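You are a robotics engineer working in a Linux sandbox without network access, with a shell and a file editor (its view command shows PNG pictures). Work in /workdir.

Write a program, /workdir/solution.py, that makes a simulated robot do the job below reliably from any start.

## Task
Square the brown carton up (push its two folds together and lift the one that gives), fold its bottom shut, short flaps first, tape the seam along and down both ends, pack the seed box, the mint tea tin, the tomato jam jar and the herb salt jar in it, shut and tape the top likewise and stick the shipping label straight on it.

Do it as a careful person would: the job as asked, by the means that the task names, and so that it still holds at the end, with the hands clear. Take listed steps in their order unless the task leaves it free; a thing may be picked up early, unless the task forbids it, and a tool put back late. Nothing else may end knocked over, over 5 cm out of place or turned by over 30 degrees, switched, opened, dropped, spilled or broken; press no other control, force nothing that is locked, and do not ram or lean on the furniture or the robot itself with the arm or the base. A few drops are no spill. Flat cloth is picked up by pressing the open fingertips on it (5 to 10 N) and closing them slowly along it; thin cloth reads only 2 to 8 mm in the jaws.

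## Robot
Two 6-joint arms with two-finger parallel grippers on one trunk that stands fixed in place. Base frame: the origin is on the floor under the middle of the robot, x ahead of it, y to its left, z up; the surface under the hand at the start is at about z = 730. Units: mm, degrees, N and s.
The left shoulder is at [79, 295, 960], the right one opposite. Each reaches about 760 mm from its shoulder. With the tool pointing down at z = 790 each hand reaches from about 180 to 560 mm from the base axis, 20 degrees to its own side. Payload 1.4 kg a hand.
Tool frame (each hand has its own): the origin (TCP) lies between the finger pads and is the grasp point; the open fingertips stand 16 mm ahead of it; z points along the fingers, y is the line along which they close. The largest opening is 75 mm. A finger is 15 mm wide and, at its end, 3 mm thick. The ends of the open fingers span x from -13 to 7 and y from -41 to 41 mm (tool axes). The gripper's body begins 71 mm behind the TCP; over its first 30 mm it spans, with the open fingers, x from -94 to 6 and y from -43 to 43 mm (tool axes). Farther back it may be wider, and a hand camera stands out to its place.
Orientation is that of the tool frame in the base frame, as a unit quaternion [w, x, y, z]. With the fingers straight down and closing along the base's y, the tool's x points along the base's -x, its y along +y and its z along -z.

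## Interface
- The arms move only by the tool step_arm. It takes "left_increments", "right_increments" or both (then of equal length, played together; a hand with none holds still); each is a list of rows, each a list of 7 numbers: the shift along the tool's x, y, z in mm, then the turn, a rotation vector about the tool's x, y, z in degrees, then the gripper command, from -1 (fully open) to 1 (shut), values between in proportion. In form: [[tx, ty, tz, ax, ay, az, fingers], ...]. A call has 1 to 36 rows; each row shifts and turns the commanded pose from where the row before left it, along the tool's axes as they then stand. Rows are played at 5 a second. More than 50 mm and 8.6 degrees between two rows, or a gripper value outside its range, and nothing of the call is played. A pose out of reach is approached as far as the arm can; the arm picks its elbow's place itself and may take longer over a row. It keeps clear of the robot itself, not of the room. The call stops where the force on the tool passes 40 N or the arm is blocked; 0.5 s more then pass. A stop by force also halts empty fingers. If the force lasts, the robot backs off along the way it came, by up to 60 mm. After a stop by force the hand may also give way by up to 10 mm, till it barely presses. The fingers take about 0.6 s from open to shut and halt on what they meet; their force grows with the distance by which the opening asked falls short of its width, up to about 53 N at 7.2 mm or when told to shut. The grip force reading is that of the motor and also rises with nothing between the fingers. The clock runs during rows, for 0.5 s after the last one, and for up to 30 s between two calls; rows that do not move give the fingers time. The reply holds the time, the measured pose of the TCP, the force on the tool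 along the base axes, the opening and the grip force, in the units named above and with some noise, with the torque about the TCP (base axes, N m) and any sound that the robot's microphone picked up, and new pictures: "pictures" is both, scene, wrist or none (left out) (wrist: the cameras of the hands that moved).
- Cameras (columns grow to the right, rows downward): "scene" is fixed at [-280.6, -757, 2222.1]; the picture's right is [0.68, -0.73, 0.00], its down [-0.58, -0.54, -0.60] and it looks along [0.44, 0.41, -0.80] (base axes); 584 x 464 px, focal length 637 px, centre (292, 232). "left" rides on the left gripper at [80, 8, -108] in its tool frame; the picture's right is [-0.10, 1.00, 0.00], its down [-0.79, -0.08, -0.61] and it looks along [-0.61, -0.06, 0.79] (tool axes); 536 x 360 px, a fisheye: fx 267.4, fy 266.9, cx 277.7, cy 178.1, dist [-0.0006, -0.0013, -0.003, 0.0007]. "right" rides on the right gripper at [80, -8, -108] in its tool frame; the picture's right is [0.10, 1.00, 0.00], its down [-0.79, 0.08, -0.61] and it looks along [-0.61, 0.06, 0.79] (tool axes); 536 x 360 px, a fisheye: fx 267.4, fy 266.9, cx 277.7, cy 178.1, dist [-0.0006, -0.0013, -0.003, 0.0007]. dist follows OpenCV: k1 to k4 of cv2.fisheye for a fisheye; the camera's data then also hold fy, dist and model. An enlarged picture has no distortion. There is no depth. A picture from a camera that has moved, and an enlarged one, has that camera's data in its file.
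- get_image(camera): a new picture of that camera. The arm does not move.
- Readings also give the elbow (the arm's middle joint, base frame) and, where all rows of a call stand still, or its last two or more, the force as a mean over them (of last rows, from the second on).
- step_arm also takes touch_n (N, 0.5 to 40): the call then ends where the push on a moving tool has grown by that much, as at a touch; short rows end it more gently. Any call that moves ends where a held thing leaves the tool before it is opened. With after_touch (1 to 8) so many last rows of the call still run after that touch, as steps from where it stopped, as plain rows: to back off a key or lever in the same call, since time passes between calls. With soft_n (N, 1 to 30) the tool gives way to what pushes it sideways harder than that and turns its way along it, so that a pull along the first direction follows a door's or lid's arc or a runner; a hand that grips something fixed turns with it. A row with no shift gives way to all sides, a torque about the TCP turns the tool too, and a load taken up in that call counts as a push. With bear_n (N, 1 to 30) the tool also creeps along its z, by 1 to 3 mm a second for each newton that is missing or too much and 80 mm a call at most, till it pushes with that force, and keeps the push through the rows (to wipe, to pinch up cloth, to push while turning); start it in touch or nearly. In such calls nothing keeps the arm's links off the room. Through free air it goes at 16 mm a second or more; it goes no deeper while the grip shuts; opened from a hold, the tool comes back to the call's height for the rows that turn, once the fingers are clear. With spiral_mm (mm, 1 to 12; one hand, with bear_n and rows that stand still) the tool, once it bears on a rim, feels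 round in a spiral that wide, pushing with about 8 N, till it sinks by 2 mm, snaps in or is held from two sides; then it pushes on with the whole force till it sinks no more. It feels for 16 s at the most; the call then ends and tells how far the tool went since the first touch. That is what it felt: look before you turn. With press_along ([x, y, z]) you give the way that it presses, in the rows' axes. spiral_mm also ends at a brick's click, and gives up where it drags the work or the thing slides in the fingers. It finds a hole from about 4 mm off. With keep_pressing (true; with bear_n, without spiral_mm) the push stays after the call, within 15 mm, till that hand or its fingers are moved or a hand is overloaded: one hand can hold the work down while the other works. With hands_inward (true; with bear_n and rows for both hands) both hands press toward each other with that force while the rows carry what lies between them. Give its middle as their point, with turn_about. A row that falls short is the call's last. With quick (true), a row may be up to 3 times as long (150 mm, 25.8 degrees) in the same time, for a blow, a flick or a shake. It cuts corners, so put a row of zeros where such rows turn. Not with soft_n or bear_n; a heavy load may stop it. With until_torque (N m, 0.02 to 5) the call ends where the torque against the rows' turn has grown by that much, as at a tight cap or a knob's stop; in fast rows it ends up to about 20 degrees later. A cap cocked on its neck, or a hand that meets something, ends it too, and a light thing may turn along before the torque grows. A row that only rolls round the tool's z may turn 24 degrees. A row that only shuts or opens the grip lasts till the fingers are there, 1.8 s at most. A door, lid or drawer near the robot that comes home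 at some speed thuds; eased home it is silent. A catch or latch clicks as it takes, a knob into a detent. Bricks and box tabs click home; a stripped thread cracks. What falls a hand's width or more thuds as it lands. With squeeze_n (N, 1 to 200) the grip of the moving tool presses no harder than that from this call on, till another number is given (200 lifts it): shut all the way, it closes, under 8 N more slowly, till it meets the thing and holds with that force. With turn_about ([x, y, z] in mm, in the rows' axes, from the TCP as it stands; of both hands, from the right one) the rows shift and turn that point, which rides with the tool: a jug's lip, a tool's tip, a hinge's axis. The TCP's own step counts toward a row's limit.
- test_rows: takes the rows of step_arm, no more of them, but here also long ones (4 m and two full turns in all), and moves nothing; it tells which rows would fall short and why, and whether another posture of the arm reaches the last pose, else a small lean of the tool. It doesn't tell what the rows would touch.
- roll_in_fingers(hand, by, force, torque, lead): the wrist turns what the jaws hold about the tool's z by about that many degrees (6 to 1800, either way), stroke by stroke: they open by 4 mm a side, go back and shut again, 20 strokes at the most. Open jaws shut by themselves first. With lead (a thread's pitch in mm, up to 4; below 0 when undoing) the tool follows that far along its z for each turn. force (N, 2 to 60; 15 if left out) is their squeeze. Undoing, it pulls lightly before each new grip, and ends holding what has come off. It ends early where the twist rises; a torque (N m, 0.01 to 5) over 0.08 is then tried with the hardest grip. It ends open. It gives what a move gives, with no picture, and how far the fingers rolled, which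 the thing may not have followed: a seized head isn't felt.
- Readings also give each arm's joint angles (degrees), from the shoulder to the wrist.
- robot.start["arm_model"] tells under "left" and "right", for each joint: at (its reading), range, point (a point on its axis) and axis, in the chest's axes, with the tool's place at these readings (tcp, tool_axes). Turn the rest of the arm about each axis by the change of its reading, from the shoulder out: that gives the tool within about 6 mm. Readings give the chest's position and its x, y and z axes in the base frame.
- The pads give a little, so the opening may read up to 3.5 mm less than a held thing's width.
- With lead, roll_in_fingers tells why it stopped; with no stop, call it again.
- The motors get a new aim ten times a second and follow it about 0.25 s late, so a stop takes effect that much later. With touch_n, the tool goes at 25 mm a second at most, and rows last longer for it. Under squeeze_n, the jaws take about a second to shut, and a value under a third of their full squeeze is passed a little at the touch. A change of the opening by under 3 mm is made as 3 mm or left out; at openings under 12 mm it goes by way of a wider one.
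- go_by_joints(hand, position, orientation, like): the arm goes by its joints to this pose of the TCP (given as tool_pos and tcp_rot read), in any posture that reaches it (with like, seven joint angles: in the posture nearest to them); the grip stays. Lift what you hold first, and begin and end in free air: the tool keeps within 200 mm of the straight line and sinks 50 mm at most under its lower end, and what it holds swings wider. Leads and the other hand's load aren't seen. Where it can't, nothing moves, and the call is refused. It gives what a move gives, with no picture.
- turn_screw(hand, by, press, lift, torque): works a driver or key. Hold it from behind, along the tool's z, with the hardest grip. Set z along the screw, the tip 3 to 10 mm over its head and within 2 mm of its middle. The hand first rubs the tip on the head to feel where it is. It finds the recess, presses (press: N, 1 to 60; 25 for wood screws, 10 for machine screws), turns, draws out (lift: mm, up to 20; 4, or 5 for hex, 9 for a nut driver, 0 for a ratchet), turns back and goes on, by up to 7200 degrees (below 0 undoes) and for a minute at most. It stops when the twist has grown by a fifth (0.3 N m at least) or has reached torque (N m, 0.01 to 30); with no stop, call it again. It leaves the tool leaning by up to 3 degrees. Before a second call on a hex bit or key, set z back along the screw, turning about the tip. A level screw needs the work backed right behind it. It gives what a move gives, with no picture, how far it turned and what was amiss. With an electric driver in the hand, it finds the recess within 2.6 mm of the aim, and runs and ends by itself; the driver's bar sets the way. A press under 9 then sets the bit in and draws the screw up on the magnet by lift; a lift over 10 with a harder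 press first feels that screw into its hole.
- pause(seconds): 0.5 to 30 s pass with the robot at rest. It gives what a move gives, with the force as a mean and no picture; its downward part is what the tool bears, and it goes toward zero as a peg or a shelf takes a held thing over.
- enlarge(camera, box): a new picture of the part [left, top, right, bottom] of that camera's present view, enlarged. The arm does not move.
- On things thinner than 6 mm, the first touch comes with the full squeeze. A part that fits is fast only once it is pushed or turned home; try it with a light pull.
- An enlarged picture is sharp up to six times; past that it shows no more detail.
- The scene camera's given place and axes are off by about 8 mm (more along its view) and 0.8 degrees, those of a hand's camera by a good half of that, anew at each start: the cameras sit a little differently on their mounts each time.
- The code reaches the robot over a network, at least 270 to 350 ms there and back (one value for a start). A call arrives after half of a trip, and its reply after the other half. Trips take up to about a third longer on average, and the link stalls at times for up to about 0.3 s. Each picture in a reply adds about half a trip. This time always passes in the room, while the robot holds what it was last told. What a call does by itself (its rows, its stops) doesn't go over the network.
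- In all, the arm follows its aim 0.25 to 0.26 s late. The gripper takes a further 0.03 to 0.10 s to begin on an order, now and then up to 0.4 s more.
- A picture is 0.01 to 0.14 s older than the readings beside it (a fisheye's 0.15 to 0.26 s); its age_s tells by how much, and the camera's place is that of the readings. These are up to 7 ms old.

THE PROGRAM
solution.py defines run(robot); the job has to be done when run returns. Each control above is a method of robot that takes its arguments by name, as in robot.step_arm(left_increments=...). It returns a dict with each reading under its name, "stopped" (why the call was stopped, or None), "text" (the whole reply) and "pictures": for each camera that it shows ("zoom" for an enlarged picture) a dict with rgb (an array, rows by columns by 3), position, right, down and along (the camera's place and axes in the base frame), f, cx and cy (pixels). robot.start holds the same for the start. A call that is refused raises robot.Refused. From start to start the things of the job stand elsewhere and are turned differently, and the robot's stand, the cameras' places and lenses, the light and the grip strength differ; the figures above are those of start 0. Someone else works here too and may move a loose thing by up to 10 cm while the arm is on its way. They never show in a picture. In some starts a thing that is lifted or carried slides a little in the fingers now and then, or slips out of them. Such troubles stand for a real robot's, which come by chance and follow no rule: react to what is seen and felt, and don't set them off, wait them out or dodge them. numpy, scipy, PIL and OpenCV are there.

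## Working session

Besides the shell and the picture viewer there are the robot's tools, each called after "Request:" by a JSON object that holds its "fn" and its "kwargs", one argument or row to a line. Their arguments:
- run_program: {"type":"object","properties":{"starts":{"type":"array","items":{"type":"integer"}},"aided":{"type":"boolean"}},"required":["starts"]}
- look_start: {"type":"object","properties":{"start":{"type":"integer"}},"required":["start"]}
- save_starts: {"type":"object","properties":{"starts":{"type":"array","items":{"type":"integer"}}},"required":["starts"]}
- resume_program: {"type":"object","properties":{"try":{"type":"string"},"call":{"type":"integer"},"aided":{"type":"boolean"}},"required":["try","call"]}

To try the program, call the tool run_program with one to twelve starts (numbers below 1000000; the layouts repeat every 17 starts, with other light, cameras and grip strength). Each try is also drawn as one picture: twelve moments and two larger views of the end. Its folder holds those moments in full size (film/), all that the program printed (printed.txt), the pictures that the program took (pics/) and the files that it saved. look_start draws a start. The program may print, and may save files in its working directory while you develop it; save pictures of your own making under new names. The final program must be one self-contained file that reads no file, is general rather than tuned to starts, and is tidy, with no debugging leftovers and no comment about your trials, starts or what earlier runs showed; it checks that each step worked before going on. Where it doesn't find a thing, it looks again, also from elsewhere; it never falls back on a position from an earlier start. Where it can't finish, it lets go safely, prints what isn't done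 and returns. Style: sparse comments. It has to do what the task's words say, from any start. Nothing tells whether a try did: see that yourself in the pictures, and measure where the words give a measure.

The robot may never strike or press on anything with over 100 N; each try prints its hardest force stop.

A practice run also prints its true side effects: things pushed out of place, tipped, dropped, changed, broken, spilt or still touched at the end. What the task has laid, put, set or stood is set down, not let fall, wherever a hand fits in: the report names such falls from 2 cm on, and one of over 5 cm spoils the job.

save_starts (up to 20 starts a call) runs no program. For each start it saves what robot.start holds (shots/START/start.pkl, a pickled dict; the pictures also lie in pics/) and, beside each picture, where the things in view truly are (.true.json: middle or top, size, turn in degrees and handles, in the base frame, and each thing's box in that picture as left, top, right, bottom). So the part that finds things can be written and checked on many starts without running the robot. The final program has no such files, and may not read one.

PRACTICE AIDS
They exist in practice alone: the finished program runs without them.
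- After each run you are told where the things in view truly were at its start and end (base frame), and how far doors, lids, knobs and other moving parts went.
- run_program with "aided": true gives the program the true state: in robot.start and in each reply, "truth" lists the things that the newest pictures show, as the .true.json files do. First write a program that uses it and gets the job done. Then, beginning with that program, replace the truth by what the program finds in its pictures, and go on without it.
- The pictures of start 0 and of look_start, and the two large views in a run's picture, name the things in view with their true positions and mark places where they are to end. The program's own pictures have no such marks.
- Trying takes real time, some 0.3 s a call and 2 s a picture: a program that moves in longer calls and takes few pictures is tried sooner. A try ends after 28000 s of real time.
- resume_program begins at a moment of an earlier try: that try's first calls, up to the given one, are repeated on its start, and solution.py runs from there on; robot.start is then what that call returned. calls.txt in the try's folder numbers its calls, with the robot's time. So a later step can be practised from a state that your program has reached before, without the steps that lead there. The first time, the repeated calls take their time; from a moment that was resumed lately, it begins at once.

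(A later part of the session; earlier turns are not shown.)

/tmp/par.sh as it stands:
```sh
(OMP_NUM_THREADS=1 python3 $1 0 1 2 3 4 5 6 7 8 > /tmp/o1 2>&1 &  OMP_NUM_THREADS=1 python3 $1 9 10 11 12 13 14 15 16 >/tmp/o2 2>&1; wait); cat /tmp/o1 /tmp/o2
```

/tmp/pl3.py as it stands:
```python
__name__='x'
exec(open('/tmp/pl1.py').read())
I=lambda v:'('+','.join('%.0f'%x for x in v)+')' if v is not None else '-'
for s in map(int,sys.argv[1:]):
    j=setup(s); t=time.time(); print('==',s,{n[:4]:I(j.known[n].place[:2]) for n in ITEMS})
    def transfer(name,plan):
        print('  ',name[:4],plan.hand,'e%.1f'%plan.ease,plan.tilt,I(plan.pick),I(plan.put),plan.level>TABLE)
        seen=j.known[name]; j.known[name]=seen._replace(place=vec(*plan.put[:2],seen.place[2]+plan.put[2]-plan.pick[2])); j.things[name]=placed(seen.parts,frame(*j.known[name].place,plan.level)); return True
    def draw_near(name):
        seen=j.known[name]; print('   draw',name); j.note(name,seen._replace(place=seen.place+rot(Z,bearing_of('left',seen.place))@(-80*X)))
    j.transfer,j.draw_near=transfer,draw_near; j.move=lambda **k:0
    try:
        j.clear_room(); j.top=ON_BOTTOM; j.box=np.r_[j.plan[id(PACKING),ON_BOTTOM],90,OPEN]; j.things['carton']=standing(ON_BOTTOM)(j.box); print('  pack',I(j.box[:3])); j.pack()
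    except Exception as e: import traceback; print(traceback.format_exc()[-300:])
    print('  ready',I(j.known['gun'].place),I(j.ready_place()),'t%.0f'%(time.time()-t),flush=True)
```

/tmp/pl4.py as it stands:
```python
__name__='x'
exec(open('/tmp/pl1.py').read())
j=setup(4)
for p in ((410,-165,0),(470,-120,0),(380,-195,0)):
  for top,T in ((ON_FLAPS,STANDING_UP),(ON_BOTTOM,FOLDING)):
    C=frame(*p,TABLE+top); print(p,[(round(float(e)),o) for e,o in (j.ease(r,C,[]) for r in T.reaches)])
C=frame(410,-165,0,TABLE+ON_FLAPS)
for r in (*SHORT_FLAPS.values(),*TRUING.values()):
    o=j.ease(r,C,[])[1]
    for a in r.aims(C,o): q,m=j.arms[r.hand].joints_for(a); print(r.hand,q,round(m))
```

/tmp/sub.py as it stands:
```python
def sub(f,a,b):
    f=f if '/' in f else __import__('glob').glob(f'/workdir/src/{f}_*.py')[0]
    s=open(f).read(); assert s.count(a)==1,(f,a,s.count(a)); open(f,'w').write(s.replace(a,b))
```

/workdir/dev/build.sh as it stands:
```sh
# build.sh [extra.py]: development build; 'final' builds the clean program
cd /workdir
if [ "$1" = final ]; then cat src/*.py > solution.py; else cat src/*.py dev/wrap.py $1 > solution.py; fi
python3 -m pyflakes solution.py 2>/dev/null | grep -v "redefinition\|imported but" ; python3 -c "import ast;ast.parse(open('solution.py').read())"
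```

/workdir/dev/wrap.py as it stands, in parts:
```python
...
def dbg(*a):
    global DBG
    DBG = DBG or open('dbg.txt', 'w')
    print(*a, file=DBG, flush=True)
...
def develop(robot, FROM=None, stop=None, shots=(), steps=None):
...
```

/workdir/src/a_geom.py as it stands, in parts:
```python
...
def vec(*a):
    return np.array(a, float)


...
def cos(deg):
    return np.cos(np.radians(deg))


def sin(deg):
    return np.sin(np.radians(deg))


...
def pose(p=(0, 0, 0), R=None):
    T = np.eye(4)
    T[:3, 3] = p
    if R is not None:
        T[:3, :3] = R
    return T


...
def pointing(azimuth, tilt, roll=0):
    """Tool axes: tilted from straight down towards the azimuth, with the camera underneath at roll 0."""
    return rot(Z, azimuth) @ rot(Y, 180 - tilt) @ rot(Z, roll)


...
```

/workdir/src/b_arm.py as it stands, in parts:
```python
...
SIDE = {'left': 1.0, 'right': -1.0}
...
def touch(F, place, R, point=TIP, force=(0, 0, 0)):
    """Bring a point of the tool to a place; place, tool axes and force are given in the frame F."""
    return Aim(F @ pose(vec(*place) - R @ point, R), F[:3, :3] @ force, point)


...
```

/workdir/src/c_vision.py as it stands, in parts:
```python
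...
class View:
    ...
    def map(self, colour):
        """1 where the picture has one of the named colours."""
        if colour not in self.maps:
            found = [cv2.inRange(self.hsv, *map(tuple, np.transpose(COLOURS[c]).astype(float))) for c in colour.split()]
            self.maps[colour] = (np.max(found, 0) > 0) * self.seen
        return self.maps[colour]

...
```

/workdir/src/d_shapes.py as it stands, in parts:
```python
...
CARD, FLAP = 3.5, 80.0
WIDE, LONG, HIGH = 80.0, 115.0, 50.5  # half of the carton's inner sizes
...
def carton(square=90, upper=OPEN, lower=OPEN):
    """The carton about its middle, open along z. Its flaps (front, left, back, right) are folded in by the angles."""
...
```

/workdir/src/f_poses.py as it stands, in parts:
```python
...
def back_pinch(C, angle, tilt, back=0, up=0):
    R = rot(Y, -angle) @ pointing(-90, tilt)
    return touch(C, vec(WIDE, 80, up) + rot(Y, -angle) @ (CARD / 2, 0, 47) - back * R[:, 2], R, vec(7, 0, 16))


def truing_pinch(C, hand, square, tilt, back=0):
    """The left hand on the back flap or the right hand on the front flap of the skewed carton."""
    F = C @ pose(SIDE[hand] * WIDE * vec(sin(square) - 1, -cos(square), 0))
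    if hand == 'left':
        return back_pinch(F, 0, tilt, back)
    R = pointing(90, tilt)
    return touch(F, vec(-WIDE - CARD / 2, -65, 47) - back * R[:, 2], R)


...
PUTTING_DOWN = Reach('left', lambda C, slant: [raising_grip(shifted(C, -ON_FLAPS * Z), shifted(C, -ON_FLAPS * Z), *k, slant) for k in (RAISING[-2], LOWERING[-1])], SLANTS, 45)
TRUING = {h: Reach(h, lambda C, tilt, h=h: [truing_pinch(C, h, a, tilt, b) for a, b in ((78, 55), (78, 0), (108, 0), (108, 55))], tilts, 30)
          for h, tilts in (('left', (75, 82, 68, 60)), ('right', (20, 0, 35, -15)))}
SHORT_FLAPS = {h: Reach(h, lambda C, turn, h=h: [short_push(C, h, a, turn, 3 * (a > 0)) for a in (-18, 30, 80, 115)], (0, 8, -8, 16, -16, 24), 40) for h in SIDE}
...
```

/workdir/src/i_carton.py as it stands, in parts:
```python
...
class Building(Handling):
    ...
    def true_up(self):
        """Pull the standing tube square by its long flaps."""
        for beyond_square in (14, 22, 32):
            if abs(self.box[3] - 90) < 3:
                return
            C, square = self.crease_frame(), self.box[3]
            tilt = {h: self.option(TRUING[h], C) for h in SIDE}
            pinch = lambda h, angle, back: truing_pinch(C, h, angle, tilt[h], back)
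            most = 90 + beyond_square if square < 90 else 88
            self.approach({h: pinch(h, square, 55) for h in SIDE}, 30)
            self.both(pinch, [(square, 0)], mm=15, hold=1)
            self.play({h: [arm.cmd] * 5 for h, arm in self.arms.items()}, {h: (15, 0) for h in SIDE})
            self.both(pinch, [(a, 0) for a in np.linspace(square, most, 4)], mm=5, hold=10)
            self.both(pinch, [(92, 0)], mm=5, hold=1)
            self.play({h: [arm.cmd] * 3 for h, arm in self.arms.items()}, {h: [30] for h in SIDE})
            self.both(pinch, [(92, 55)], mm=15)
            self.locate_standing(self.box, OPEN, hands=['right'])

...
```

```bash
cd /workdir; cat > /tmp/e.py <<'E'
exec(open('/tmp/sub.py').read())
sub('f','''    """The left hand on the back flap or the right hand on the front flap of the skewed carton."""
    F = C @ pose(SIDE[hand] * WIDE * vec(sin(square) - 1, -cos(square), 0))
    if hand == 'left':
        return back_pinch(F, 0, tilt, back)
    R = pointing(90, tilt)
    return touch(F, vec(-WIDE - CARD / 2, -65, 47) - back * R[:, 2], R)
''','''    """The left hand on the front flap or the right hand on the back flap of the skewed carton."""
    s, R = SIDE[hand], pointing(-90 * SIDE[hand], tilt)
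    return touch(C, s * vec(-WIDE * sin(square) - CARD / 2, 45 + WIDE * cos(square), 0) + (52 + back) * Z, R)
''')
sub('f',"""((78, 55), (78, 0), (108, 0), (108, 55))], tilts, 30)
          for h, tilts in (('left', (75, 82, 68, 60)), ('right', (20, 0, 35, -15)))}""","""((78, 50), (108, 0), (92, 50))], (40, 30, 50, 20), 30) for h in SIDE}""")
sub('i',"pinch(h, square, 55)","pinch(h, square, 50)")
sub('i',"[(92, 55)]","[(92, 50)]")
E
python3 /tmp/e.py; python3 /tmp/pl4.py | head -6 ; cat > /tmp/t.py <<'E'
def run(robot): develop(robot, stop=6, shots=('fold_short','true_up'))
E
sh dev/build.sh /tmp/t.py; (sh /tmp/par.sh /tmp/pl1.py > /tmp/pl1.out 2>&1; sh /tmp/par.sh /tmp/pl3.py > /tmp/pl3.out 2>&1 &) > /dev/null 2>&1 &
```

```text
(410, -165, 0) [(8, 75), (8, 0), (8, 0), (8, 0), (7, 8), (8, 0), (8, -8), (8, 60), (8, 40), (-14, 40)]
(410, -165, 0) [(-3, 68), (8, 0), (8, 0), (8, 0), (7, 8), (8, 0), (8, -8)]
(470, -120, 0) [(8, 75), (8, 0), (8, 0), (8, 0), (8, 8), (8, 0), (8, -8), (8, 68), (8, 40), (-18, 50)]
(470, -120, 0) [(5, 82), (8, 0), (8, 0), (8, 0), (8, 0), (8, 0), (8, -8)]
(380, -195, 0) [(8, 75), (8, 0), (8, 0), (8, 0), (-2, 8), (8, 0), (8, -8), (8, 60), (8, 40), (-9, 20)]
(380, -195, 0) [(-4, 68), (8, 0), (8, 0), (8, 0), (-1, -8), (8, 0), (8, -8)]
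```

Request:
{"fn": "run_program", "kwargs": {
  "starts": [4,7,15],
  "aided": true
}}

```text
start 4: the program ran to its end; ended at 514 s after 172 calls; force stops 1, the hardest at 50 N; side effects: none; picture: runs/062_start4/film.png
truly, at the start (base frame, mm): brown carton middle [410.0, -137.0, 732.0], turned -90.0 degrees; seed box middle [415.0, 60.0, 745.0], turned -82.0 degrees; brown carton inside top [365.0, -137.0, 813.0], turned -90.0 degrees; mint tea tin middle [280.0, 249.0, 762.0], turned 134.0 degrees; tomato jam jar middle [281.0, 71.0, 761.0], turned -89.0 degrees; herb salt jar middle [371.0, 170.0, 759.0], turned 123.0 degrees; shipping label middle [545.0, 128.0, 805.0], turned -90.0 degrees; brown carton left bottom flap middle [323.0, -102.0, 738.0], turned to 0.0 degrees (shut 90.0, open 0.0); brown carton front bottom flap middle [319.0, -137.0, 732.0], turned to 0.0 degrees (shut 90.0, open 0.0); brown carton left wall middle [410.0, -102.0, 738.0], turned to 2.0 degrees (shut 90.0, open 0.0); brown carton back bottom flap middle [319.0, -297.0, 741.0], turned to 0.0 degrees (shut 90.0, open 0.0); brown carton left top flap middle [497.0, -102.0, 738.0], turned to 0.0 degrees (shut 90.0, open 0.0); brown carton back wall middle [410.0, -297.0, 741.0], turned to 178.0 degrees (shut 90.0, open 0.0); brown carton front top flap middle [501.0, -137.0, 732.0], turned to 0.0 degrees (shut 90.0, open 0.0); brown carton right bottom flap middle [323.0, -332.0, 735.0], turned to -0.0 degrees (shut 90.0, open 0.0); brown carton right wall middle [410.0, -332.0, 735.0], turned to 2.0 degrees (shut 90.0, open 0.0)
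truly, at the end (base frame, mm): brown carton middle [277.0, -133.0, 861.0], turned -62.0 degrees; seed box middle [453.0, 290.0, 745.0], turned -51.0 degrees; brown carton inside top [349.0, -95.0, 906.0], turned -62.0 degrees; mint tea tin middle [280.0, 249.0, 762.0], turned 134.0 degrees; tomato jam jar middle [278.0, 110.0, 761.0], turned -84.0 degrees; herb salt jar middle [371.0, 170.0, 759.0], turned 123.0 degrees; shipping label middle [545.0, 128.0, 805.0], turned -90.0 degrees; brown carton right bottom flap middle [409.0, -206.0, 945.0], turned to 26.5 degrees (shut 90.0, open 0.0); brown carton front bottom flap middle [276.0, -134.0, 953.0], turned to -1.4 degrees (shut 90.0, open 0.0); brown carton right wall middle [412.0, -224.0, 861.0], turned to 70.6 degrees (shut 90.0, open 0.0); brown carton back bottom flap middle [447.0, -103.0, 952.0], turned to -13.8 degrees (shut 90.0, open 0.0); brown carton right top flap middle [412.0, -224.0, 774.0], turned to -0.4 degrees (shut 90.0, open 0.0); brown carton back wall middle [439.0, -107.0, 861.0], turned to 109.4 degrees (shut 90.0, open 0.0); brown carton left bottom flap middle [304.0, -20.0, 949.0], turned to 4.6 degrees (shut 90.0, open 0.0); brown carton front top flap middle [276.0, -134.0, 770.0], turned to -1.4 degrees (shut 90.0, open 0.0); brown carton left wall middle [304.0, -17.0, 861.0], turned to 70.6 degrees (shut 90.0, open 0.0)
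truly, parts that move: brown carton left bottom flap turns from 90 (shut) to 0 (open) degrees: 0 at the start, 0 to 13.2 on the way, 4.6 at the end; brown carton front bottom flap turns from 90 (shut) to 0 (open) degrees: 0 at the start, -5.1 to 1.1 on the way, -1.4 at the end; brown carton left wall turns from 90 (shut) to 0 (open) degrees: 2 at the start, 2 to 135 on the way, 70.6 at the end; brown carton back bottom flap turns from 90 (shut) to 0 (open) degrees: 0 at the start, -31.4 to 0 on the way, -13.8 at the end; brown carton left top flap turns from 90 (shut) to 0 (open) degrees: 0 at the start, 0 to 0 on the way, 0 at the end; brown carton back wall turns from 90 (shut) to 0 (open) degrees: 178 at the start, 45 to 178 on the way, 109.4 at the end; brown carton front top flap turns from 90 (shut) to 0 (open) degrees: 0 at the start, -1.4 to 1.7 on the way, -1.4 at the end; brown carton right bottom flap turns from 90 (shut) to 0 (open) degrees: -0 at the start, -0 to 49.5 on the way, 26.5 at the end
0 find the thing c0 t0 | 1 square the car c60 t174 | 2 stand it botto c99 t309 | 3 fold the botto c115 t372 | ^^^^^^^^^^^^^^^^^^^^^^^^^^^^^^^^^
  File "solution.py", line 1975, in wrapped
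    try: r = f(*a, **k)
             ~^^^^^^^^^
  File "solution.py", line 344, in play
    raise (Slipped if 'left the tool' in stopped else Trouble)(stopped)
<run_path>.Trouble: stopped in row 16 (right hand): the force on the tool passed its limit at 50 N (the readings are from after the stop); the commanded pose is now the measured one

t514 real 1141

start 7: the program ran to its end; ended at 696 s after 222 calls; force stops 0; side effects: none; picture: runs/062_start7/film.png
truly, at the start (base frame, mm): brown carton middle [407.0, -204.0, 732.0], turned -77.0 degrees; seed box middle [447.0, 42.0, 745.0], turned 57.0 degrees; brown carton inside top [364.0, -214.0, 813.0], turned -77.0 degrees; mint tea tin middle [447.0, 166.0, 762.0], turned -138.0 degrees; tomato jam jar middle [321.0, 18.0, 761.0], turned 130.0 degrees; herb salt jar middle [357.0, 138.0, 759.0], turned -34.0 degrees; shipping label middle [596.0, 52.0, 805.0], turned -82.0 degrees; brown carton left wall middle [400.0, -170.0, 738.0], turned to 2.0 degrees (shut 90.0, open 0.0); brown carton left bottom flap middle [314.0, -190.0, 738.0], turned to 0.0 degrees (shut 90.0, open 0.0); brown carton front bottom flap middle [318.0, -225.0, 732.0], turned to 0.0 degrees (shut 90.0, open 0.0); brown carton left top flap middle [485.0, -150.0, 738.0], turned to 0.0 degrees (shut 90.0, open 0.0); brown carton front top flap middle [496.0, -184.0, 732.0], turned to 0.0 degrees (shut 90.0, open 0.0); wooden tray middle [430.0, 496.0, 747.0], turned -90.0 degrees; brown carton back wall middle [443.0, -360.0, 741.0], turned to 178.0 degrees (shut 90.0, open 0.0); brown carton back bottom flap middle [354.0, -381.0, 741.0], turned to 0.0 degrees (shut 90.0, open 0.0); brown carton back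 top flap middle [532.0, -339.0, 741.0], turned to 0.0 degrees (shut 90.0, open 0.0)
truly, at the end (base frame, mm): brown carton middle [467.0, -91.0, 782.0], turned -55.0 degrees; seed box middle [307.0, 273.0, 745.0], turned 42.0 degrees; mint tea tin middle [447.0, 166.0, 762.0], turned -138.0 degrees; tomato jam jar middle [549.0, 197.0, 761.0], turned 161.0 degrees; herb salt jar middle [357.0, 138.0, 759.0], turned -34.0 degrees; shipping label middle [596.0, 52.0, 805.0], turned -82.0 degrees; brown carton back top flap middle [339.0, -190.0, 874.0], turned to 1.1 degrees (shut 90.0, open 0.0); brown carton right top flap middle [470.0, -235.0, 870.0], turned to 1.0 degrees (shut 90.0, open 0.0); brown carton back wall middle [338.0, -191.0, 782.0], turned to 92.4 degrees (shut 90.0, open 0.0); brown carton right wall middle [470.0, -236.0, 782.0], turned to 87.6 degrees (shut 90.0, open 0.0); brown carton left top flap middle [335.0, -46.0, 870.0], turned to -0.0 degrees (shut 90.0, open 0.0); brown carton front top flap middle [467.0, -91.0, 874.0], turned to 0.6 degrees (shut 90.0, open 0.0); brown carton back bottom flap middle [371.0, -167.0, 732.0], turned to 90.0 degrees (shut 90.0, open 0.0); wooden tray middle [430.0, 496.0, 747.0], turned -90.0 degrees; brown carton right bottom flap middle [446.0, -204.0, 736.0], turned to 89.7 degrees (shut 90.0, open 0.0); brown carton left wall middle [335.0, -46.0, 782.0], turned to 87.6 degrees (shut 90.0, open 0.0)
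truly, parts that move: brown carton left wall turns from 90 (shut) to 0 (open) degrees: 2 at the start, 2 to 135 on the way, 87.6 at the end; brown carton left bottom flap turns from 90 (shut) to 0 (open) degrees: 0 at the start, 0 to 104 on the way, 89.7 at the end; brown carton front bottom flap turns from 90 (shut) to 0 (open) degrees: 0 at the start, -1.5 to 90.3 on the way, 90 at the end; brown carton left top flap turns from 90 (shut) to 0 (open) degrees: 0 at the start, 0 to 0 on the way, -0 at the end; brown carton front top flap turns from 90 (shut) to 0 (open) degrees: 0 at the start, 0 to 1.8 on the way, 0.6 at the end; brown carton back wall turns from 90 (shut) to 0 (open) degrees: 178 at the start, 45 to 178 on the way, 92.4 at the end; brown carton back bottom flap turns from 90 (shut) to 0 (open) degrees: 0 at the start, -20.1 to 90.3 on the way, 90 at the end; brown carton back top flap turns from 90 (shut) to 0 (open) degrees: 0 at the start, -0.6 to 2.8 on the way, 1.1 at the end
0 find the thing c0 t0 | 1 square the car c55 t169 | 2 stand it botto c76 t252 | 3 fold the botto c92 t318 | 4 tape the botto c136 t452 | 5 turn the carto c203 t642 | END
t696 real 1695

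start 15: the program ran to its end; ended at 649 s after 195 calls; force stops 0; side effects: parcel gun is still touched; picture: runs/062_start15/film.png
truly, at the start (base frame, mm): brown carton middle [397.0, -143.0, 732.0], turned -57.0 degrees; seed box middle [391.0, 76.0, 745.0], turned 82.0 degrees; brown carton inside top [360.0, -168.0, 813.0], turned -57.0 degrees; mint tea tin middle [397.0, 258.0, 762.0], turned 37.0 degrees; tomato jam jar middle [311.0, 126.0, 761.0], turned -21.0 degrees; herb salt jar middle [379.0, 349.0, 759.0], turned 39.0 degrees; shipping label middle [582.0, 162.0, 805.0], turned -95.0 degrees; brown carton left bottom flap middle [305.0, -161.0, 738.0], turned to 0.0 degrees (shut 90.0, open 0.0); brown carton left wall middle [378.0, -114.0, 738.0], turned to 2.0 degrees (shut 90.0, open 0.0); brown carton front bottom flap middle [320.0, -193.0, 732.0], turned to 0.0 degrees (shut 90.0, open 0.0); brown carton left top flap middle [451.0, -66.0, 738.0], turned to 0.0 degrees (shut 90.0, open 0.0); brown carton front top flap middle [474.0, -94.0, 732.0], turned to 0.0 degrees (shut 90.0, open 0.0); brown carton back bottom flap middle [407.0, -327.0, 741.0], turned to 0.0 degrees (shut 90.0, open 0.0); brown carton back wall middle [484.0, -278.0, 741.0], turned to 178.0 degrees (shut 90.0, open 0.0); brown carton right bottom flap middle [430.0, -355.0, 735.0], turned to -0.0 degrees (shut 90.0, open 0.0); brown carton back top flap middle [561.0, -228.0, 741.0], turned to 0.0 degrees (shut 90.0, open 0.0)
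truly, at the end (base frame, mm): brown carton middle [427.0, -462.0, 861.0], turned -67.0 degrees; seed box middle [485.0, 300.0, 745.0], turned 179.0 degrees; brown carton inside top [503.0, -431.0, 906.0], turned -67.0 degrees; mint tea tin middle [397.0, 258.0, 762.0], turned 37.0 degrees; tomato jam jar middle [311.0, 126.0, 761.0], turned -21.0 degrees; herb salt jar middle [379.0, 349.0, 759.0], turned 39.0 degrees; shipping label middle [582.0, 162.0, 805.0], turned -95.0 degrees; red tape gun middle [245.0, -357.0, 1050.0], turned 165.0 degrees; brown carton front bottom flap middle [451.0, -452.0, 943.0], turned to 40.0 degrees (shut 90.0, open 0.0); brown carton left bottom flap middle [473.0, -363.0, 909.0], turned to 88.4 degrees (shut 90.0, open 0.0); brown carton left wall middle [459.0, -325.0, 861.0], turned to 87.9 degrees (shut 90.0, open 0.0); brown carton back bottom flap middle [550.0, -417.0, 937.0], turned to 52.9 degrees (shut 90.0, open 0.0); brown carton right bottom flap middle [534.0, -503.0, 909.0], turned to 88.8 degrees (shut 90.0, open 0.0); brown carton left top flap middle [459.0, -325.0, 774.0], turned to 0.0 degrees (shut 90.0, open 0.0); brown carton front top flap middle [428.0, -462.0, 770.0], turned to 1.1 degrees (shut 90.0, open 0.0); brown carton back wall middle [580.0, -404.0, 861.0], turned to 92.1 degrees (shut 90.0, open 0.0)
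truly, parts that move: brown carton left bottom flap turns from 90 (shut) to 0 (open) degrees: 0 at the start, 0 to 106.4 on the way, 88.4 at the end; brown carton left wall turns from 90 (shut) to 0 (open) degrees: 2 at the start, 2 to 135 on the way, 87.9 at the end; brown carton front bottom flap turns from 90 (shut) to 0 (open) degrees: 0 at the start, 0 to 68 on the way, 40 at the end; brown carton left top flap turns from 90 (shut) to 0 (open) degrees: 0 at the start, 0 to 0 on the way, 0 at the end; brown carton front top flap turns from 90 (shut) to 0 (open) degrees: 0 at the start, -1.3 to 2 on the way, 1.1 at the end; brown carton back bottom flap turns from 90 (shut) to 0 (open) degrees: 0 at the start, -19.8 to 90.3 on the way, 52.9 at the end; brown carton back wall turns from 90 (shut) to 0 (open) degrees: 178 at the start, 45 to 178 on the way, 92.1 at the end; brown carton right bottom flap turns from 90 (shut) to 0 (open) degrees: -0 at the start, -0 to 108.9 on the way, 88.8 at the end
0 find the thing c0 t0 | 1 square the car c57 t204 | 2 stand it botto c86 t312 | 3 fold the botto c102 t373 | 4 tape the botto c136 t479 | [-1:] * (hold + 1)})
    ~~~~~~~~~^^^^^^^^^^^^^^^^^^^^^^^^^^^^^^^^^^^^^^^^^^^^^^^^^^^^^^^^^^^^^^^^^
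  File "solution.py", line 1975, in wrapped
    try: r = f(*a, **k)
             ~^^^^^^^^^
  File "solution.py", line 344, in play
    raise (Slipped if 'left the tool' in stopped else Trouble)(stopped)
<run_path>.Trouble: stopped in row 31 (right hand): the arm was blocked; the commanded pose is now the measured one

t649 real 1541
```

```bash
cd /workdir; cat > dev/d.sh <<'E'
# d.sh RUN FROM_STEP [TO_STEP] [grep -v pattern]
sed -n "/^===== $2 /,/^===== ${3:-99} /p" /workdir/runs/$1/dbg.txt | grep -v "travel:${4:+\|$4}" | sed -E 's/<[a-z_]+:[0-9]*//g; s/<[a-z_]*//g; s/ hand out of reach, approached as far as the arm can//; s/ front\([-0-9,]*\)//' | cut -c1-${W:-150}
E
for s in 4 7 15; do echo == $s; sh dev/d.sh 062_start$s 1 3 'open_up:15[0-1][0-9]XX\|stand_up\|slide_flat\|option' | grep -v "^=" | awk '/open_up/{n++; if($0~/f\(.*,(1[5-9]|2[0-9]|3[0-9]),/ || $0~/,8[0-9][0-9]\) f.*w0 $/) print; next} {print}'; done
```

```text
== 4
place_for (409,-140,-1)
  68 t195 open_up:1534 L(409,-44,777) f(-1,21,1) w0 R(401,-416,727) f(-1,-18,14) w0 
  69 t197 open_up:1534 L(407,-44,777) f(1,23,1) w0 R(401,-415,727) f(-3,-19,15) w0 
  70 t199 open_up:1534 L(406,-45,777) f(-1,27,1) w0 R(400,-414,726) f(-3,-23,15) w0 
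  71 t206 open_up:1537 L(409,-25,731) f(-2,12,-1) w0 R(414,-391,826) f(1,-12,1) w0 
  73 t214 open_up:1545 L(416,-12,801) f(1,0,-2) w0 R(406,-430,801) f(-0,0,-2) w0 
BOX (412,-146,-1,2) true (413,-223,736) yaw0 sq2 (0,0,0,0,0,0,-0,-0)
place_for (412,-146,-1)
  87 t252 open_up:1534 L(411,-51,779) f(0,20,0) w0 R(403,-424,727) f(-3,-19,14) w0 
  88 t254 open_up:1534 L(410,-52,779) f(1,23,1) w0 R(403,-423,727) f(-3,-21,13) w0 
  89 t256 open_up:1534 L(407,-56,780) f(1,25,1) w0 R(402,-422,727) f(-2,-23,14) w0 
  90 t258 open_up:1534 L(406,-56,781) f(-2,31,3) w0 R(402,-421,727) f(-2,-27,15) w0 
  91 t265 open_up:1537 L(412,-43,736) f(0,7,-1) w0 R(410,-388,829) f(0,-10,4) w0 
  92 t272 open_up:1539 L(414,-75,844) f(2,4,-2) w0 R(408,-234,875) f(2,-8,5) w0 
  94 t292 open_up:1541 L(419,-37,731) f(-2,2,1) w0 R(407,-341,865) f(-4,0,-0) w0 
  95 t294 open_up:1542 L(423,6,844) f(-1,-2,-2) w0 R(412,-381,927) f(-2,0,-0) w0 
BOX (413,-165,-0,92) true (414,-158,814) yaw1 sq93 (0,0,0,0,0,0,1,-0)
place_for (380,-165,-8)
BOX (384,-158,-7,86,2,-0,-5,-4) true (384,-152,861) yaw-6 sq86 (-5,0,0,2,0,0,1,-0)
== 7
place_for (393,-207,13)
  63 t192 open_up:1534 L(373,-112,779) f(-6,20,0) w0 R(453,-476,727) f(1,-15,13) w0 
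  64 t195 open_up:1534 L(373,-112,779) f(-5,22,1) w0 R(453,-475,727) f(0,-18,14) w0 
  65 t197 open_up:1534 L(373,-115,782) f(-5,24,1) w0 R(453,-474,727) f(1,-20,12) w0 
  66 t199 open_up:1534 L(371,-117,783) f(-5,27,3) w0 R(453,-473,727) f(1,-24,13) w0 
  67 t206 open_up:1537 L(371,-107,737) f(-1,6,0) w0 R(454,-444,829) f(5,-10,4) w0 
  68 t214 open_up:1539 L(380,-134,840) f(2,3,-4) w0 R(412,-292,875) f(3,-6,4) w0 
  70 t235 open_up:1541 L(375,-102,733) f(-2,2,1) w0 R(441,-394,867) f(-3,2,-1) w0 
  71 t237 open_up:1542 L(367,-60,848) f(1,-1,-1) w0 R(449,-435,930) f(-3,2,-1) w0 
BOX (399,-236,13,92) true (413,-230,814) yaw14 sq93 (0,0,-0,0,0,-0,0,0)
place_for (320,-150,0)
BOX (332,-137,1,87,2,1,-5,-0) true (344,-136,861) yaw1 sq87 (-5,0,-0,2,0,-0,0,0)
== 15
place_for (380,-120,8)
BOX (389,-117,8,2) true (400,-202,736) yaw7 sq2 (0,0,0,0,0,0,-0,-0)
place_for (389,-117,8)
  74 t257 open_up:1534 L(386,-21,781) f(-4,22,1) w0 R(425,-391,728) f(1,-19,13) w0 
  75 t259 open_up:1534 L(387,-22,782) f(-5,25,2) w0 R(425,-391,728) f(-0,-20,13) w0 
  76 t261 open_up:1534 L(387,-23,783) f(-1,27,2) w0 R(425,-389,728) f(-1,-23,14) w0 
  77 t268 open_up:1537 L(382,-15,737) f(-1,8,-0) w0 R(431,-359,829) f(2,-11,4) w0 
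  78 t275 open_up:1539 L(387,-44,844) f(1,7,-2) w0 R(403,-205,874) f(5,-7,3) w0 
  80 t295 open_up:1541 L(385,-10,734) f(-0,-0,0) w0 R(416,-309,865) f(-3,1,-0) w0 
  81 t297 open_up:1542 L(384,33,849) f(-0,-0,-2) w0 R(428,-348,930) f(-3,2,-1) w0 
BOX (391,-148,8,93) true (392,-150,814) yaw7 sq93 (0,0,0,0,0,0,0,0)
place_for (380,-165,-8)
BOX (397,-151,-6,87,1,0,-6,-4) true (397,-156,861) yaw-7 sq87 (-5,0,0,2,0,0,0,0)
```

```bash
cd /workdir; sh dev/d.sh 062_start4 3 4 'pic' | cut -c1-130 | head -24; echo; W=125 sh dev/d.sh 062_start7 3 4 'option' | sed 's/ yaw/ y/'
```

```text
===== 3 fold the bottom shut call 115
option left 40
option right 50
  119 t385 true_up:1592 L(307,-94,958) f(2,-2,0) w30 R(455,-220,959) f(5,-1,1) w30 
  121 t388 true_up:1593 L(308,-95,959) f(0,-1,-0) w3 R(456,-221,960) f(-0,-0,-0) w3 
  123 t393 true_up:1594 L(305,-117,959) f(-3,3,0) w3 R(456,-196,960) f(4,-1,1) w3 
  125 t395 true_up:1595 L(307,-104,959) f(3,-4,2) w3 R(456,-212,961) f(-2,1,-1) w3 
  127 t397 true_up:1596 L(307,-104,959) f(1,-2,0) w30 R(457,-212,961) f(-2,1,-1) w30 
  129 t399 true_up:1597 L(310,-107,1013) f(-3,2,-2) w30 R(461,-213,1013) f(-3,1,-2) w30 
BOX (384,-153,-7,93,2,1,-4,6) true (383,-152,861) yaw-6 sq93 (-4,0,1,1,0,0,1,-0)
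option left 40
option right 50
  138 t429 true_up:1592 L(306,-98,958) f(2,-2,1) w30 R(457,-205,959) f(3,-1,1) w30 
  140 t432 true_up:1593 L(306,-100,959) f(1,-0,0) w3 R(456,-204,960) f(1,-1,0) w3 
  142 t436 true_up:1594 L(308,-94,958) f(2,-3,-0) w3 R(457,-211,961) f(-2,1,-0) w3 
  144 t438 true_up:1595 L(306,-96,959) f(-3,4,0) w3 R(456,-206,961) f(1,-1,1) w3 
  146 t440 true_up:1596 L(306,-96,959) f(0,0,-0) w30 R(457,-206,961) f(0,-0,0) w30 
  148 t442 true_up:1597 L(310,-103,1013) f(-3,2,-2) w30 R(462,-207,1013) f(-3,1,-1) w30 
BOX (383,-152,-7,91,2,3,-4,4) true (382,-151,861) yaw-6 sq91 (-4,0,0,1,0,0,1,-0)
place_for (380,-135,0)
option left 0
option right -8
option left 0
option right -8

===== 3 fold the bottom shut call 92
place_for (380,-150,0)
  96 t330 hold_sides:1651 L(333,-12,876) f(-1,1,1) w0 R(339,-258,878) f(2,-2,-0) w0 
  97 t332 hold_sides:1652 L(334,-17,881) f(-3,10,-0) w0 R(338,-253,879) f(1,-10,1) w0 
  98 t336 settle:1665 L(383,-30,881) f(-0,7,1) w0 R(384,-265,882) f(-0,-8,1) w0 
  99 t338 settle:1666 L(390,4,882) f(2,-2,-1) w0 R(389,-305,883) f(-2,2,1) w0 
BOX (380,-147,-0,87,2,2,-6,-1) true (392,-145,861) y0 sq87 (-5,0,-0,1,0,-0,0,0)
place_for (380,-147,-0)
  106 t361 fold_short:1605 L(380,-2,961) f(1,1,1) w40 R(379,-291,961) f(0,-1,1) w40 
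      pic 107 (392,-145,861) y0 sq87 (-5,0,-0,1,0,-0,0,0)
  108 t366 fold_short:1606 L(380,-89,896) f(-0,-1,4) w40 R(379,-204,894) f(-1,1,3) w40 
      pic 109 (393,-144,861) y3 sq88 (-5,0,-2,1,104,-0,109,0)
  110 t370 fold_short:1607 L(384,-51,959) f(3,-3,0) w40 R(381,-246,958) f(2,-1,1) w40 
      pic 111 (393,-144,861) y3 sq88 (-5,0,-2,1,56,-0,59,0)
  112 t372 rise:368 L(388,-54,1003) f(-3,2,-1) w40 R(384,-245,997) f(-1,1,-1) w40 
BOX (381,-146,2,88,-0,117,-5,70) true (393,-144,861) y3 sq88 (-5,0,-2,1,56,-0,59,0)
place_for (381,-146,2)
  121 t402 fold_long:1618 L(462,-63,966) f(-4,2,-1) w18 R(356,-84,968) f(0,-0,2) w0 
  122 t404 fold_long:1619 L(463,-63,966) f(-1,1,2) w3 
  123 t407 fold_long:1620 L(459,-64,967) f(4,-0,2) w3 R(355,-81,910) f(-1,-2,6) w0 
  124 t411 fold_long:1621 L(420,-65,949) f(1,0,1) w3 
  125 t413 fold_long:1622 R(361,-81,998) f(0,-0,-1) w0 
  126 t417 fold_long:1623 L(404,-67,923) f(-0,-1,2) w3 R(410,-151,968) f(-0,0,1) w0 
  127 t419 fold_long:1624 R(409,-150,932) f(-1,0,3) w0 
  128 t421 fold_long:1625 L(405,-66,923) f(-1,0,1) w14 
  129 t423 fold_long:1626 L(393,-19,923) f(1,-1,-3) w14 
  130 t426 fold_long:1627 R(403,-152,912) f(2,1,21) w0 L(358,-16,1024) f(-1,0,-2) w44 
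  131 t429 fold_long:1628 L(306,-102,1024) f(-2,1,0) w44 
  132 t431 fold_long:1629 L(307,-104,975) f(0,0,1) w44 
  133 t438 fold_long:1631 L(367,-105,928) f(-5,9,27) w44 
  134 t443 fold_long:1632 R(410,-154,986) f(0,-0,-1) w0 L(382,-104,996) f(-0,-1,-2) w44 
BOX (384,-148,-0,88,48,94,55,88) true (397,-146,861) y0 sq88 (53,0,46,1,89,-0,89,0)
===== 4 tape the bottom call 136
```

```bash
cd /workdir; sh dev/d.sh 062_start4 3 4 'option\|true_up' | cut -c1-130 | sed -n '14,32p'; echo; W=130 sh dev/d.sh 062_start7 4 6 'option\|hold_sides\|settle' | sed 's/np.float64//g; s/array//g'
```

```text
      pic 149 (382,-151,861) yaw-6 sq91 (-4,0,0,1,0,0,1,-0)
BOX (383,-152,-7,91,2,3,-4,4) true (382,-151,861) yaw-6 sq91 (-4,0,0,1,0,0,1,-0)
place_for (380,-135,0)
  157 t470 hold_sides:1651 L(400,-28,875) f(-2,2,1) w0 R(369,-272,877) f(2,-1,-0) w0 
  158 t472 hold_sides:1652 L(399,-35,880) f(-0,8,0) w0 R(368,-267,880) f(-1,-7,-1) w0 
  159 t474 settle:1665 L(378,-17,879) f(0,7,1) w0 R(380,-251,881) f(0,-7,1) w0 
  160 t477 settle:1666 L(389,19,881) f(1,-1,-1) w0 R(385,-292,882) f(-2,1,0) w0 
BOX (379,-134,0,84,2,1,-4,-0) true (378,-132,861) yaw1 sq84 (-4,0,0,1,0,0,1,-0)
place_for (379,-134,0)
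  167 t500 fold_short:1605 L(376,13,958) f(0,-0,1) w40 R(376,-280,958) f(-0,-1,0) w40 
      pic 168 (378,-132,861) yaw1 sq84 (-4,0,0,1,0,0,1,-0)
!! stopped in row 16 (right hand): the force on the tool passed its limit at 50 N (the readings are from after the stop); the comm
  169 t504 fold_short:1606 L(360,-36,904) f(-1,4,-1) w40 R(396,-200,940) f(-1,-5,14) w40 
      pic 170 (356,-139,861) yaw31 sq59 (-31,0,-5,1,13,0,50,-0)
Traceback (most recent call last):
  File "solution.py", line 2019, in develop
    step()
    ~~~~^^
  File "solution.py", line 1643, in fold_shut

===== 4 tape the bottom call 136
place_for (380,-150,31)
BOX (381,-148,32,89,49,88,55,88) true (394,-146,861) yaw33 sq88 (53,0,46,0,89,-0,89,0)
place_for (381,-148,32)
NOTE gun (477,-631,-13) 0.43 true (489,-630,759) 77
  151 t490 take_gun:1710 R(409,-631,743) f(-1,0,1) w60 
  152 t494 take_gun:1711 R(409,-630,742) f(-2,1,1) w22 
  153 t495 shift_gun:1733 R(409,-627,752) f(0,0,-6) w22 
  154 t498 lay_gun:1720 R(421,-661,754) f(-4,4,-3) w22 
  155 t500 lay_gun:1721 R(420,-660,744) f(-0,-1,-2) w22 
  156 t501 lay_gun:1724 R(421,-659,742) f(-4,4,2) w22 
  157 t503 lay_gun:1725 R(422,-659,742) f(-2,2,1) w55 
NOTE gun (473,-619,24) 1.00 true (488,-615,759) 114
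  158 t505 lay_gun:1727 R(424,-662,821) f(0,-0,-2) w55 
NOTE gun (473,-617,24) 0.66 true (488,-615,759) 114
  162 t517 take_gun:1710 R(439,-646,741) f(0,0,1) w60 
  163 t521 take_gun:1711 R(440,-649,742) f(-2,2,1) w22 
  164 t523 fetch_gun:1775 R(441,-649,785) f(-0,-1,-6) w22 
GUN Fit(values=([0., 0., 0., 0., 0., 0.]), quality=(0.0), points=np.int64(0), doubt=([4.7, 2.8, 4.7, 1.9, 3.8,
  169 t541 lay_tape:1809 L(347,-93,945) f(1,-1,4) w60 
  170 t544 lay_tape:1810 L(347,-90,910) f(1,-2,14) w40 
  171 t546 lay_tape:1811 R(539,-369,1008) f(1,-0,-3) w22 
  172 t549 lay_tape:1812 R(529,-350,1004) f(4,-6,-5) w22 
  173 t552 lay_tape:1814 R(522,-337,1069) f(1,-4,-4) w22 heard: rip, rip
  174 t556 lay_tape:1815 R(492,-290,1101) f(2,-1,1) w22 
  175 t563 lay_tape:1816 R(423,-177,1112) f(2,-1,2) w22 heard: rip, rip
  176 t565 lay_tape:1817 L(350,-95,962) f(1,-1,-1) w40 
  177 t568 lay_tape:1818 L(398,-47,953) f(-0,-1,1) w0 
  178 t570 lay_tape:1819 L(396,-49,919) f(-0,0,1) w0 
  179 t572 lay_tape:1820 L(397,-46,908) f(-3,0,9) w0 
  180 t580 lay_tape:1821 R(274,67,1068) f(0,-1,-1) w22 heard: rip, rip, rip, rip, rip
  181 t582 lay_tape:1824 R(268,74,1065) f(-0,-3,-4) w22 
  182 t583 lay_tape:1824 R(264,80,1065) f(0,-3,-4) w22 
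  183 t585 lay_tape:1824 R(262,84,1065) f(0,-3,-4) w22 
  184 t587 lay_tape:1824 R(258,90,1062) f(0,-3,-4) w22 
  185 t588 lay_tape:1824 R(254,95,1064) f(1,-3,-4) w22 
  186 t590 lay_tape:1824 R(252,101,1064) f(0,-3,-4) w22 
  187 t592 lay_tape:1824 R(249,104,1063) f(-0,-5,-4) w22 
  188 t594 lay_tape:1824 R(248,105,1063) f(-1,-8,-6) w22 
  189 t597 lay_tape:1827 R(266,78,1044) f(-2,4,-4) w22 
  190 t600 lay_tape:1828 R(265,77,1008) f(-2,3,-2) w22 
  191 t602 lay_tape:1830 R(265,77,995) f(-2,3,-2) w22 
  192 t605 lay_tape:1831 R(286,43,1026) f(-2,5,-5) w22 heard: snap
  193 t609 lay_tape:1832 R(303,14,1148) f(-0,0,-7) w22 
  194 t614 lay_tape:1833 R(548,-381,1124) f(-3,2,-5) w22 L(402,-51,982) f(-0,-0,-1) w0 
  197 t626 lay_gun:1720 R(439,-648,756) f(0,1,-3) w22 
  198 t628 lay_gun:1721 R(439,-648,744) f(-0,1,-2) w22 
  199 t629 lay_gun:1724 R(440,-648,742) f(-1,2,3) w22 
  200 t631 lay_gun:1725 R(438,-647,740) f(0,0,1) w55 
NOTE gun (473,-617,24) 1.00 true (488,-611,759) 114
  201 t633 lay_gun:1727 R(440,-651,820) f(-0,-1,-1) w55 
BOX (389,-147,34,89,87,90,90,90) true (401,-144,861) yaw35 sq88 (90,2,90,1,90,-0,90,0)
===== 5 turn the carton upright call 203
place_for (389,-147,34)
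  209 t658 turn_over:1679 L(288,-71,854) f(-6,8,-0) w0 R(419,-267,850) f(6,-8,0) w0 
  210 t661 turn_over:1680 L(327,-46,927) f(-5,6,-2) w0 R(460,-241,928) f(1,-5,-1) w0 
  211 t664 turn_over:1681 L(324,-45,867) f(-4,5,1) w0 R(455,-240,867) f(3,-5,0) w0 
  212 t668 turn_over:1682 L(302,-56,813) f(-1,3,1) w0 R(441,-258,814) f(3,-2,-2) w0 
  213 t670 turn_over:1679 L(305,-60,817) f(-5,9,0) w0 R(438,-254,814) f(6,-8,-0) w0 
  214 t673 turn_over:1680 L(329,-45,871) f(-5,6,-2) w0 R(464,-238,869) f(4,-6,-1) w0 
  215 t676 turn_over:1681 L(328,-42,826) f(-4,5,1) w0 R(460,-237,828) f(3,-5,0) w0 
  216 t680 turn_over:1682 L(303,-4,891) f(-0,-1,-2) w0 R(490,-280,894) f(-4,2,-1) w0 
BOX (389,-144,35,93,-0,2,2,1) true (402,-141,782) yaw35 sq88 (90,1,90,1,90,-0,90,1)
```

```bash
cd /workdir; W=130 sh dev/d.sh 062_start15 3 6 'option\|hold_sides\|settle\|pic\|true_up\|fold_short\|take_gun\|lay_gun' | sed 's/np.float64//g; s/array//g' | grep -v "^  File\|^    " | head -60
```

```text
===== 3 fold the bottom shut call 102
place_for (397,-151,-6)
BOX (398,-152,-4,88,1,67,-5,65) true (400,-156,861) yaw-5 sq88 (-5,0,0,1,57,0,58,0)
place_for (398,-152,-4)
  121 t430 fold_long:1618 L(491,-80,968) f(-4,2,-0) w18 R(380,-90,970) f(1,-0,2) w0 
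  122 t432 fold_long:1619 L(491,-80,968) f(-4,2,0) w3 
  123 t435 fold_long:1620 L(487,-79,969) f(3,-1,4) w3 R(380,-87,912) f(-1,-1,5) w0 
  124 t438 fold_long:1621 L(449,-77,952) f(0,-0,3) w3 
  125 t441 fold_long:1622 R(384,-89,1000) f(1,1,-2) w0 
  126 t444 fold_long:1623 L(432,-78,924) f(1,0,3) w3 R(425,-163,967) f(0,-1,1) w0 
  127 t446 fold_long:1624 R(423,-164,932) f(1,-1,3) w0 
  128 t448 fold_long:1625 L(434,-77,925) f(-1,1,1) w14 
  129 t450 fold_long:1626 L(429,-26,927) f(0,-2,-2) w14 
  130 t453 fold_long:1627 R(417,-166,912) f(1,-0,20) w0 L(393,-20,1025) f(-0,0,-2) w44 
  131 t456 fold_long:1628 L(331,-102,1023) f(-1,1,1) w44 
  132 t458 fold_long:1629 L(333,-102,974) f(-1,0,1) w44 
  133 t464 fold_long:1631 L(389,-112,933) f(-5,7,31) w44 
  134 t469 fold_long:1632 R(425,-167,988) f(0,0,-1) w0 L(408,-111,996) f(-0,0,-1) w44 
BOX (405,-155,-8,88,46,100,53,88) true (406,-162,861) yaw-9 sq88 (53,1,45,-1,89,0,89,0)
===== 4 tape the bottom call 136
place_for (410,-165,31)
BOX (415,-166,31,89,47,88,54,88) true (416,-172,861) yaw30 sq88 (53,1,45,-1,89,0,89,0)
place_for (415,-166,31)
NOTE gun (512,-461,357) 0.50 true (505,-469,759) 86
  152 t522 shift_gun:1733 R(433,-479,754) f(-0,0,-7) w22 
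NOTE gun (494,-438,80) 1.00 true (488,-449,759) 168
NOTE gun (491,-437,79) 0.55 true (488,-449,759) 168
  163 t549 fetch_gun:1775 R(497,-498,788) f(1,0,-6) w22 
GUN Fit(values=([-0. , -1. , -0.4,  0. ,  0.4, -0.7]), quality=(0.5833333333333334), points=np.int64(7), doubt=arra
  167 t564 lay_tape:1809 L(388,-109,944) f(2,-2,4) w60 
  168 t567 lay_tape:1810 L(384,-107,910) f(1,-0,16) w39 
  169 t569 lay_tape:1811 R(569,-396,1005) f(-1,-0,-2) w22 
  170 t572 lay_tape:1812 R(559,-378,1006) f(3,-6,-6) w22 
  171 t574 lay_tape:1814 R(552,-364,1070) f(3,-5,-3) w22 heard: rip
  172 t579 lay_tape:1815 R(522,-316,1101) f(2,-1,1) w22 
  173 t585 lay_tape:1816 R(454,-201,1112) f(2,-0,2) w22 
  174 t587 lay_tape:1817 L(389,-116,967) f(-2,4,-1) w40 
  175 t590 lay_tape:1818 L(439,-67,956) f(-6,2,-0) w0 
  176 t592 lay_tape:1819 L(436,-67,914) f(6,-3,0) w0 
  177 t594 lay_tape:1820 L(444,-57,885) f(2,-1,0) w0 
  178 t601 lay_tape:1821 R(310,44,1067) f(-2,-5,-3) w22 heard: snap
  179 t603 lay_tape:1824 R(308,45,1067) f(-3,-11,-7) w22 
  180 t605 lay_tape:1824 R(307,46,1067) f(-3,-13,-6) w22 
  181 t606 lay_tape:1824 R(303,53,1069) f(-3,-11,-5) w22 
  182 t608 lay_tape:1824 R(300,57,1069) f(-3,-11,-4) w22 
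  183 t610 lay_tape:1824 R(296,62,1070) f(-4,-10,-4) w22 
  184 t611 lay_tape:1824 R(292,72,1069) f(-4,-10,-5) w22 
  185 t613 lay_tape:1824 R(289,77,1069) f(-4,-10,-5) w22 
  186 t614 lay_tape:1824 R(285,83,1070) f(-4,-9,-4) w22 
  187 t618 lay_tape:1827 R(300,58,1048) f(-4,-0,-2) w22 
  188 t620 lay_tape:1828 R(305,48,1005) f(0,1,-3) w22 
  189 t622 lay_tape:1830 R(304,48,993) f(-0,0,-2) w22 
  190 t625 lay_tape:1831 R(327,10,1021) f(1,3,-5) w22 
  191 t629 lay_tape:1832 R(341,-9,1148) f(0,0,-6) w22 
  192 t634 lay_tape:1833 R(574,-409,1126) f(-3,1,-5) w22 L(440,-69,985) f(-4,2,-1) w0 
!! stopped in row 31 (right hand): the arm was blocked; the commanded pose is now the measured one
Traceback (most recent call last):
>.Trouble: stopped in row 31 (right hand): the arm was blocked; the commanded pose is now the measured one
```

View /workdir/runs/062_start7/film.png

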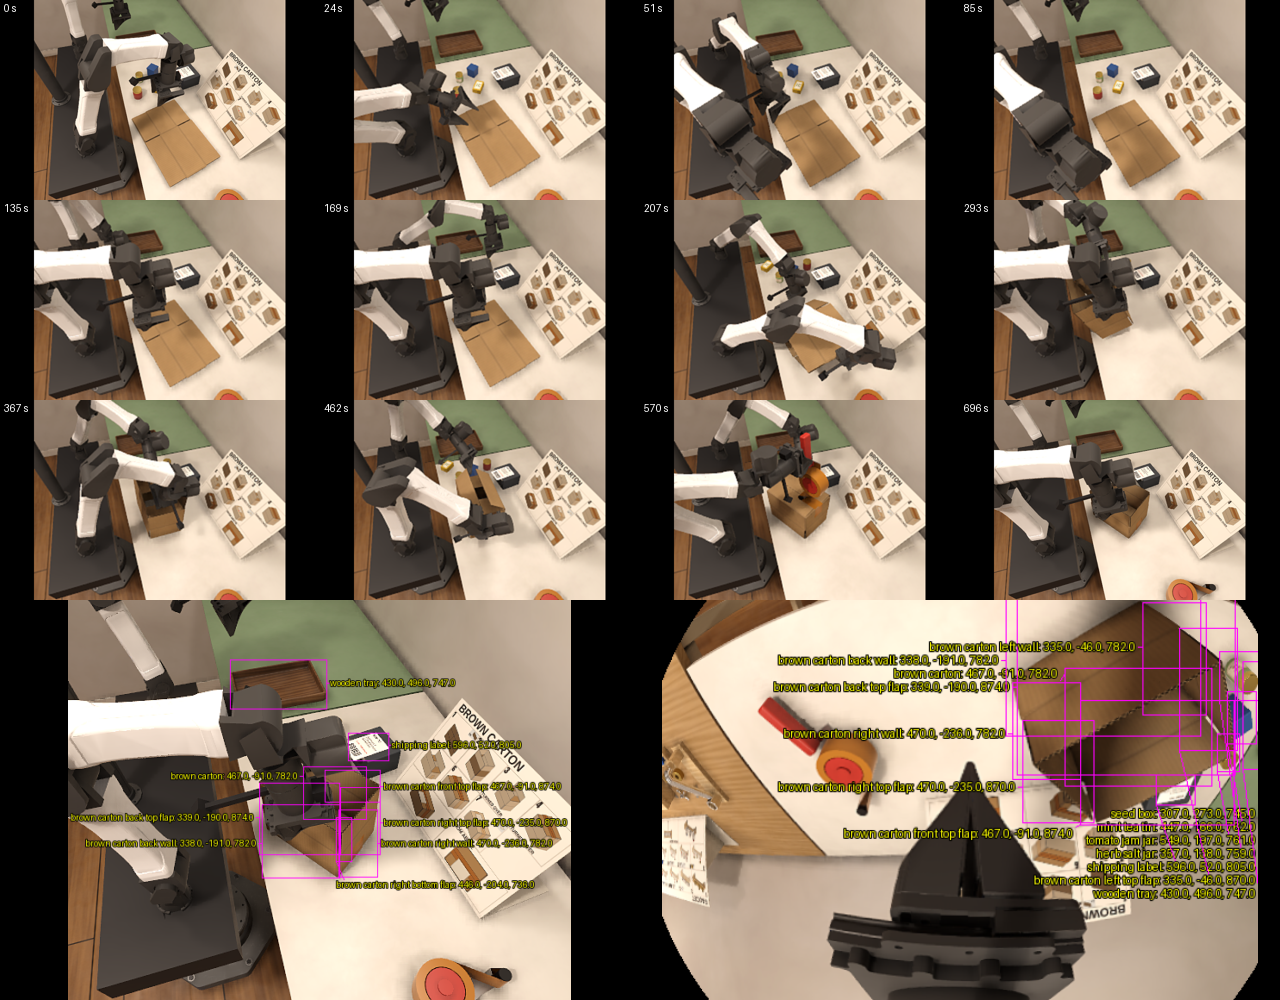

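```bash
cd /workdir; ls runs/062_start7/pics/*.png | tail -9 | xargs -n1 basename | tr '\n' ' '; cat > /tmp/v.py <<'E'
import cv2,sys,glob,numpy as np
run=sys.argv[1]; ims=[]
for a in sys.argv[2:]:
    n,*c=a.split(':'); f=glob.glob(f'/workdir/runs/{run}/pics/{int(n):03d}_*.png')[0]; im=cv2.imread(f)
    if c: x0,y0,x1,y1=map(int,c[0].split(',')); im=im[y0:y1,x0:x1]
    im=cv2.resize(im,(int(im.shape[1]*330/im.shape[0]),330),interpolation=cv2.INTER_CUBIC); cv2.putText(im,n,(4,14),0,0.5,(0,0,255)); ims.append(im)
rows=[np.hstack(ims[i:i+3]) for i in range(0,len(ims),3)]; W=max(r.shape[1] for r in rows)
cv2.imwrite('/tmp/v.png',np.vstack([np.pad(r,((0,0),(0,W-r.shape[1]),(0,0))) for r in rows]))
E
cp /tmp/v.py dev/v.py; python3 dev/v.py 062_start7 168 203 222
```

```text
181_zoom.png 184_zoom.png 185_right.png 196_zoom.png 197_right.png 203_zoom.png 244_zoom.png 260_zoom.png 262_right.png Traceback (most recent call last):
  File "/workdir/dev/v.py", line 4, in <module>
    n,*c=a.split(':'); f=glob.glob(f'/workdir/runs/{run}/pics/{int(n):03d}_*.png')[0]; im=cv2.imread(f)
                         ~~~~~~~~~~~~~~~~~~~~~~~~~~~~~~~~~~~~~~~~~~~~~~~~~~~~~~~~~^^^
IndexError: list index out of range
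```

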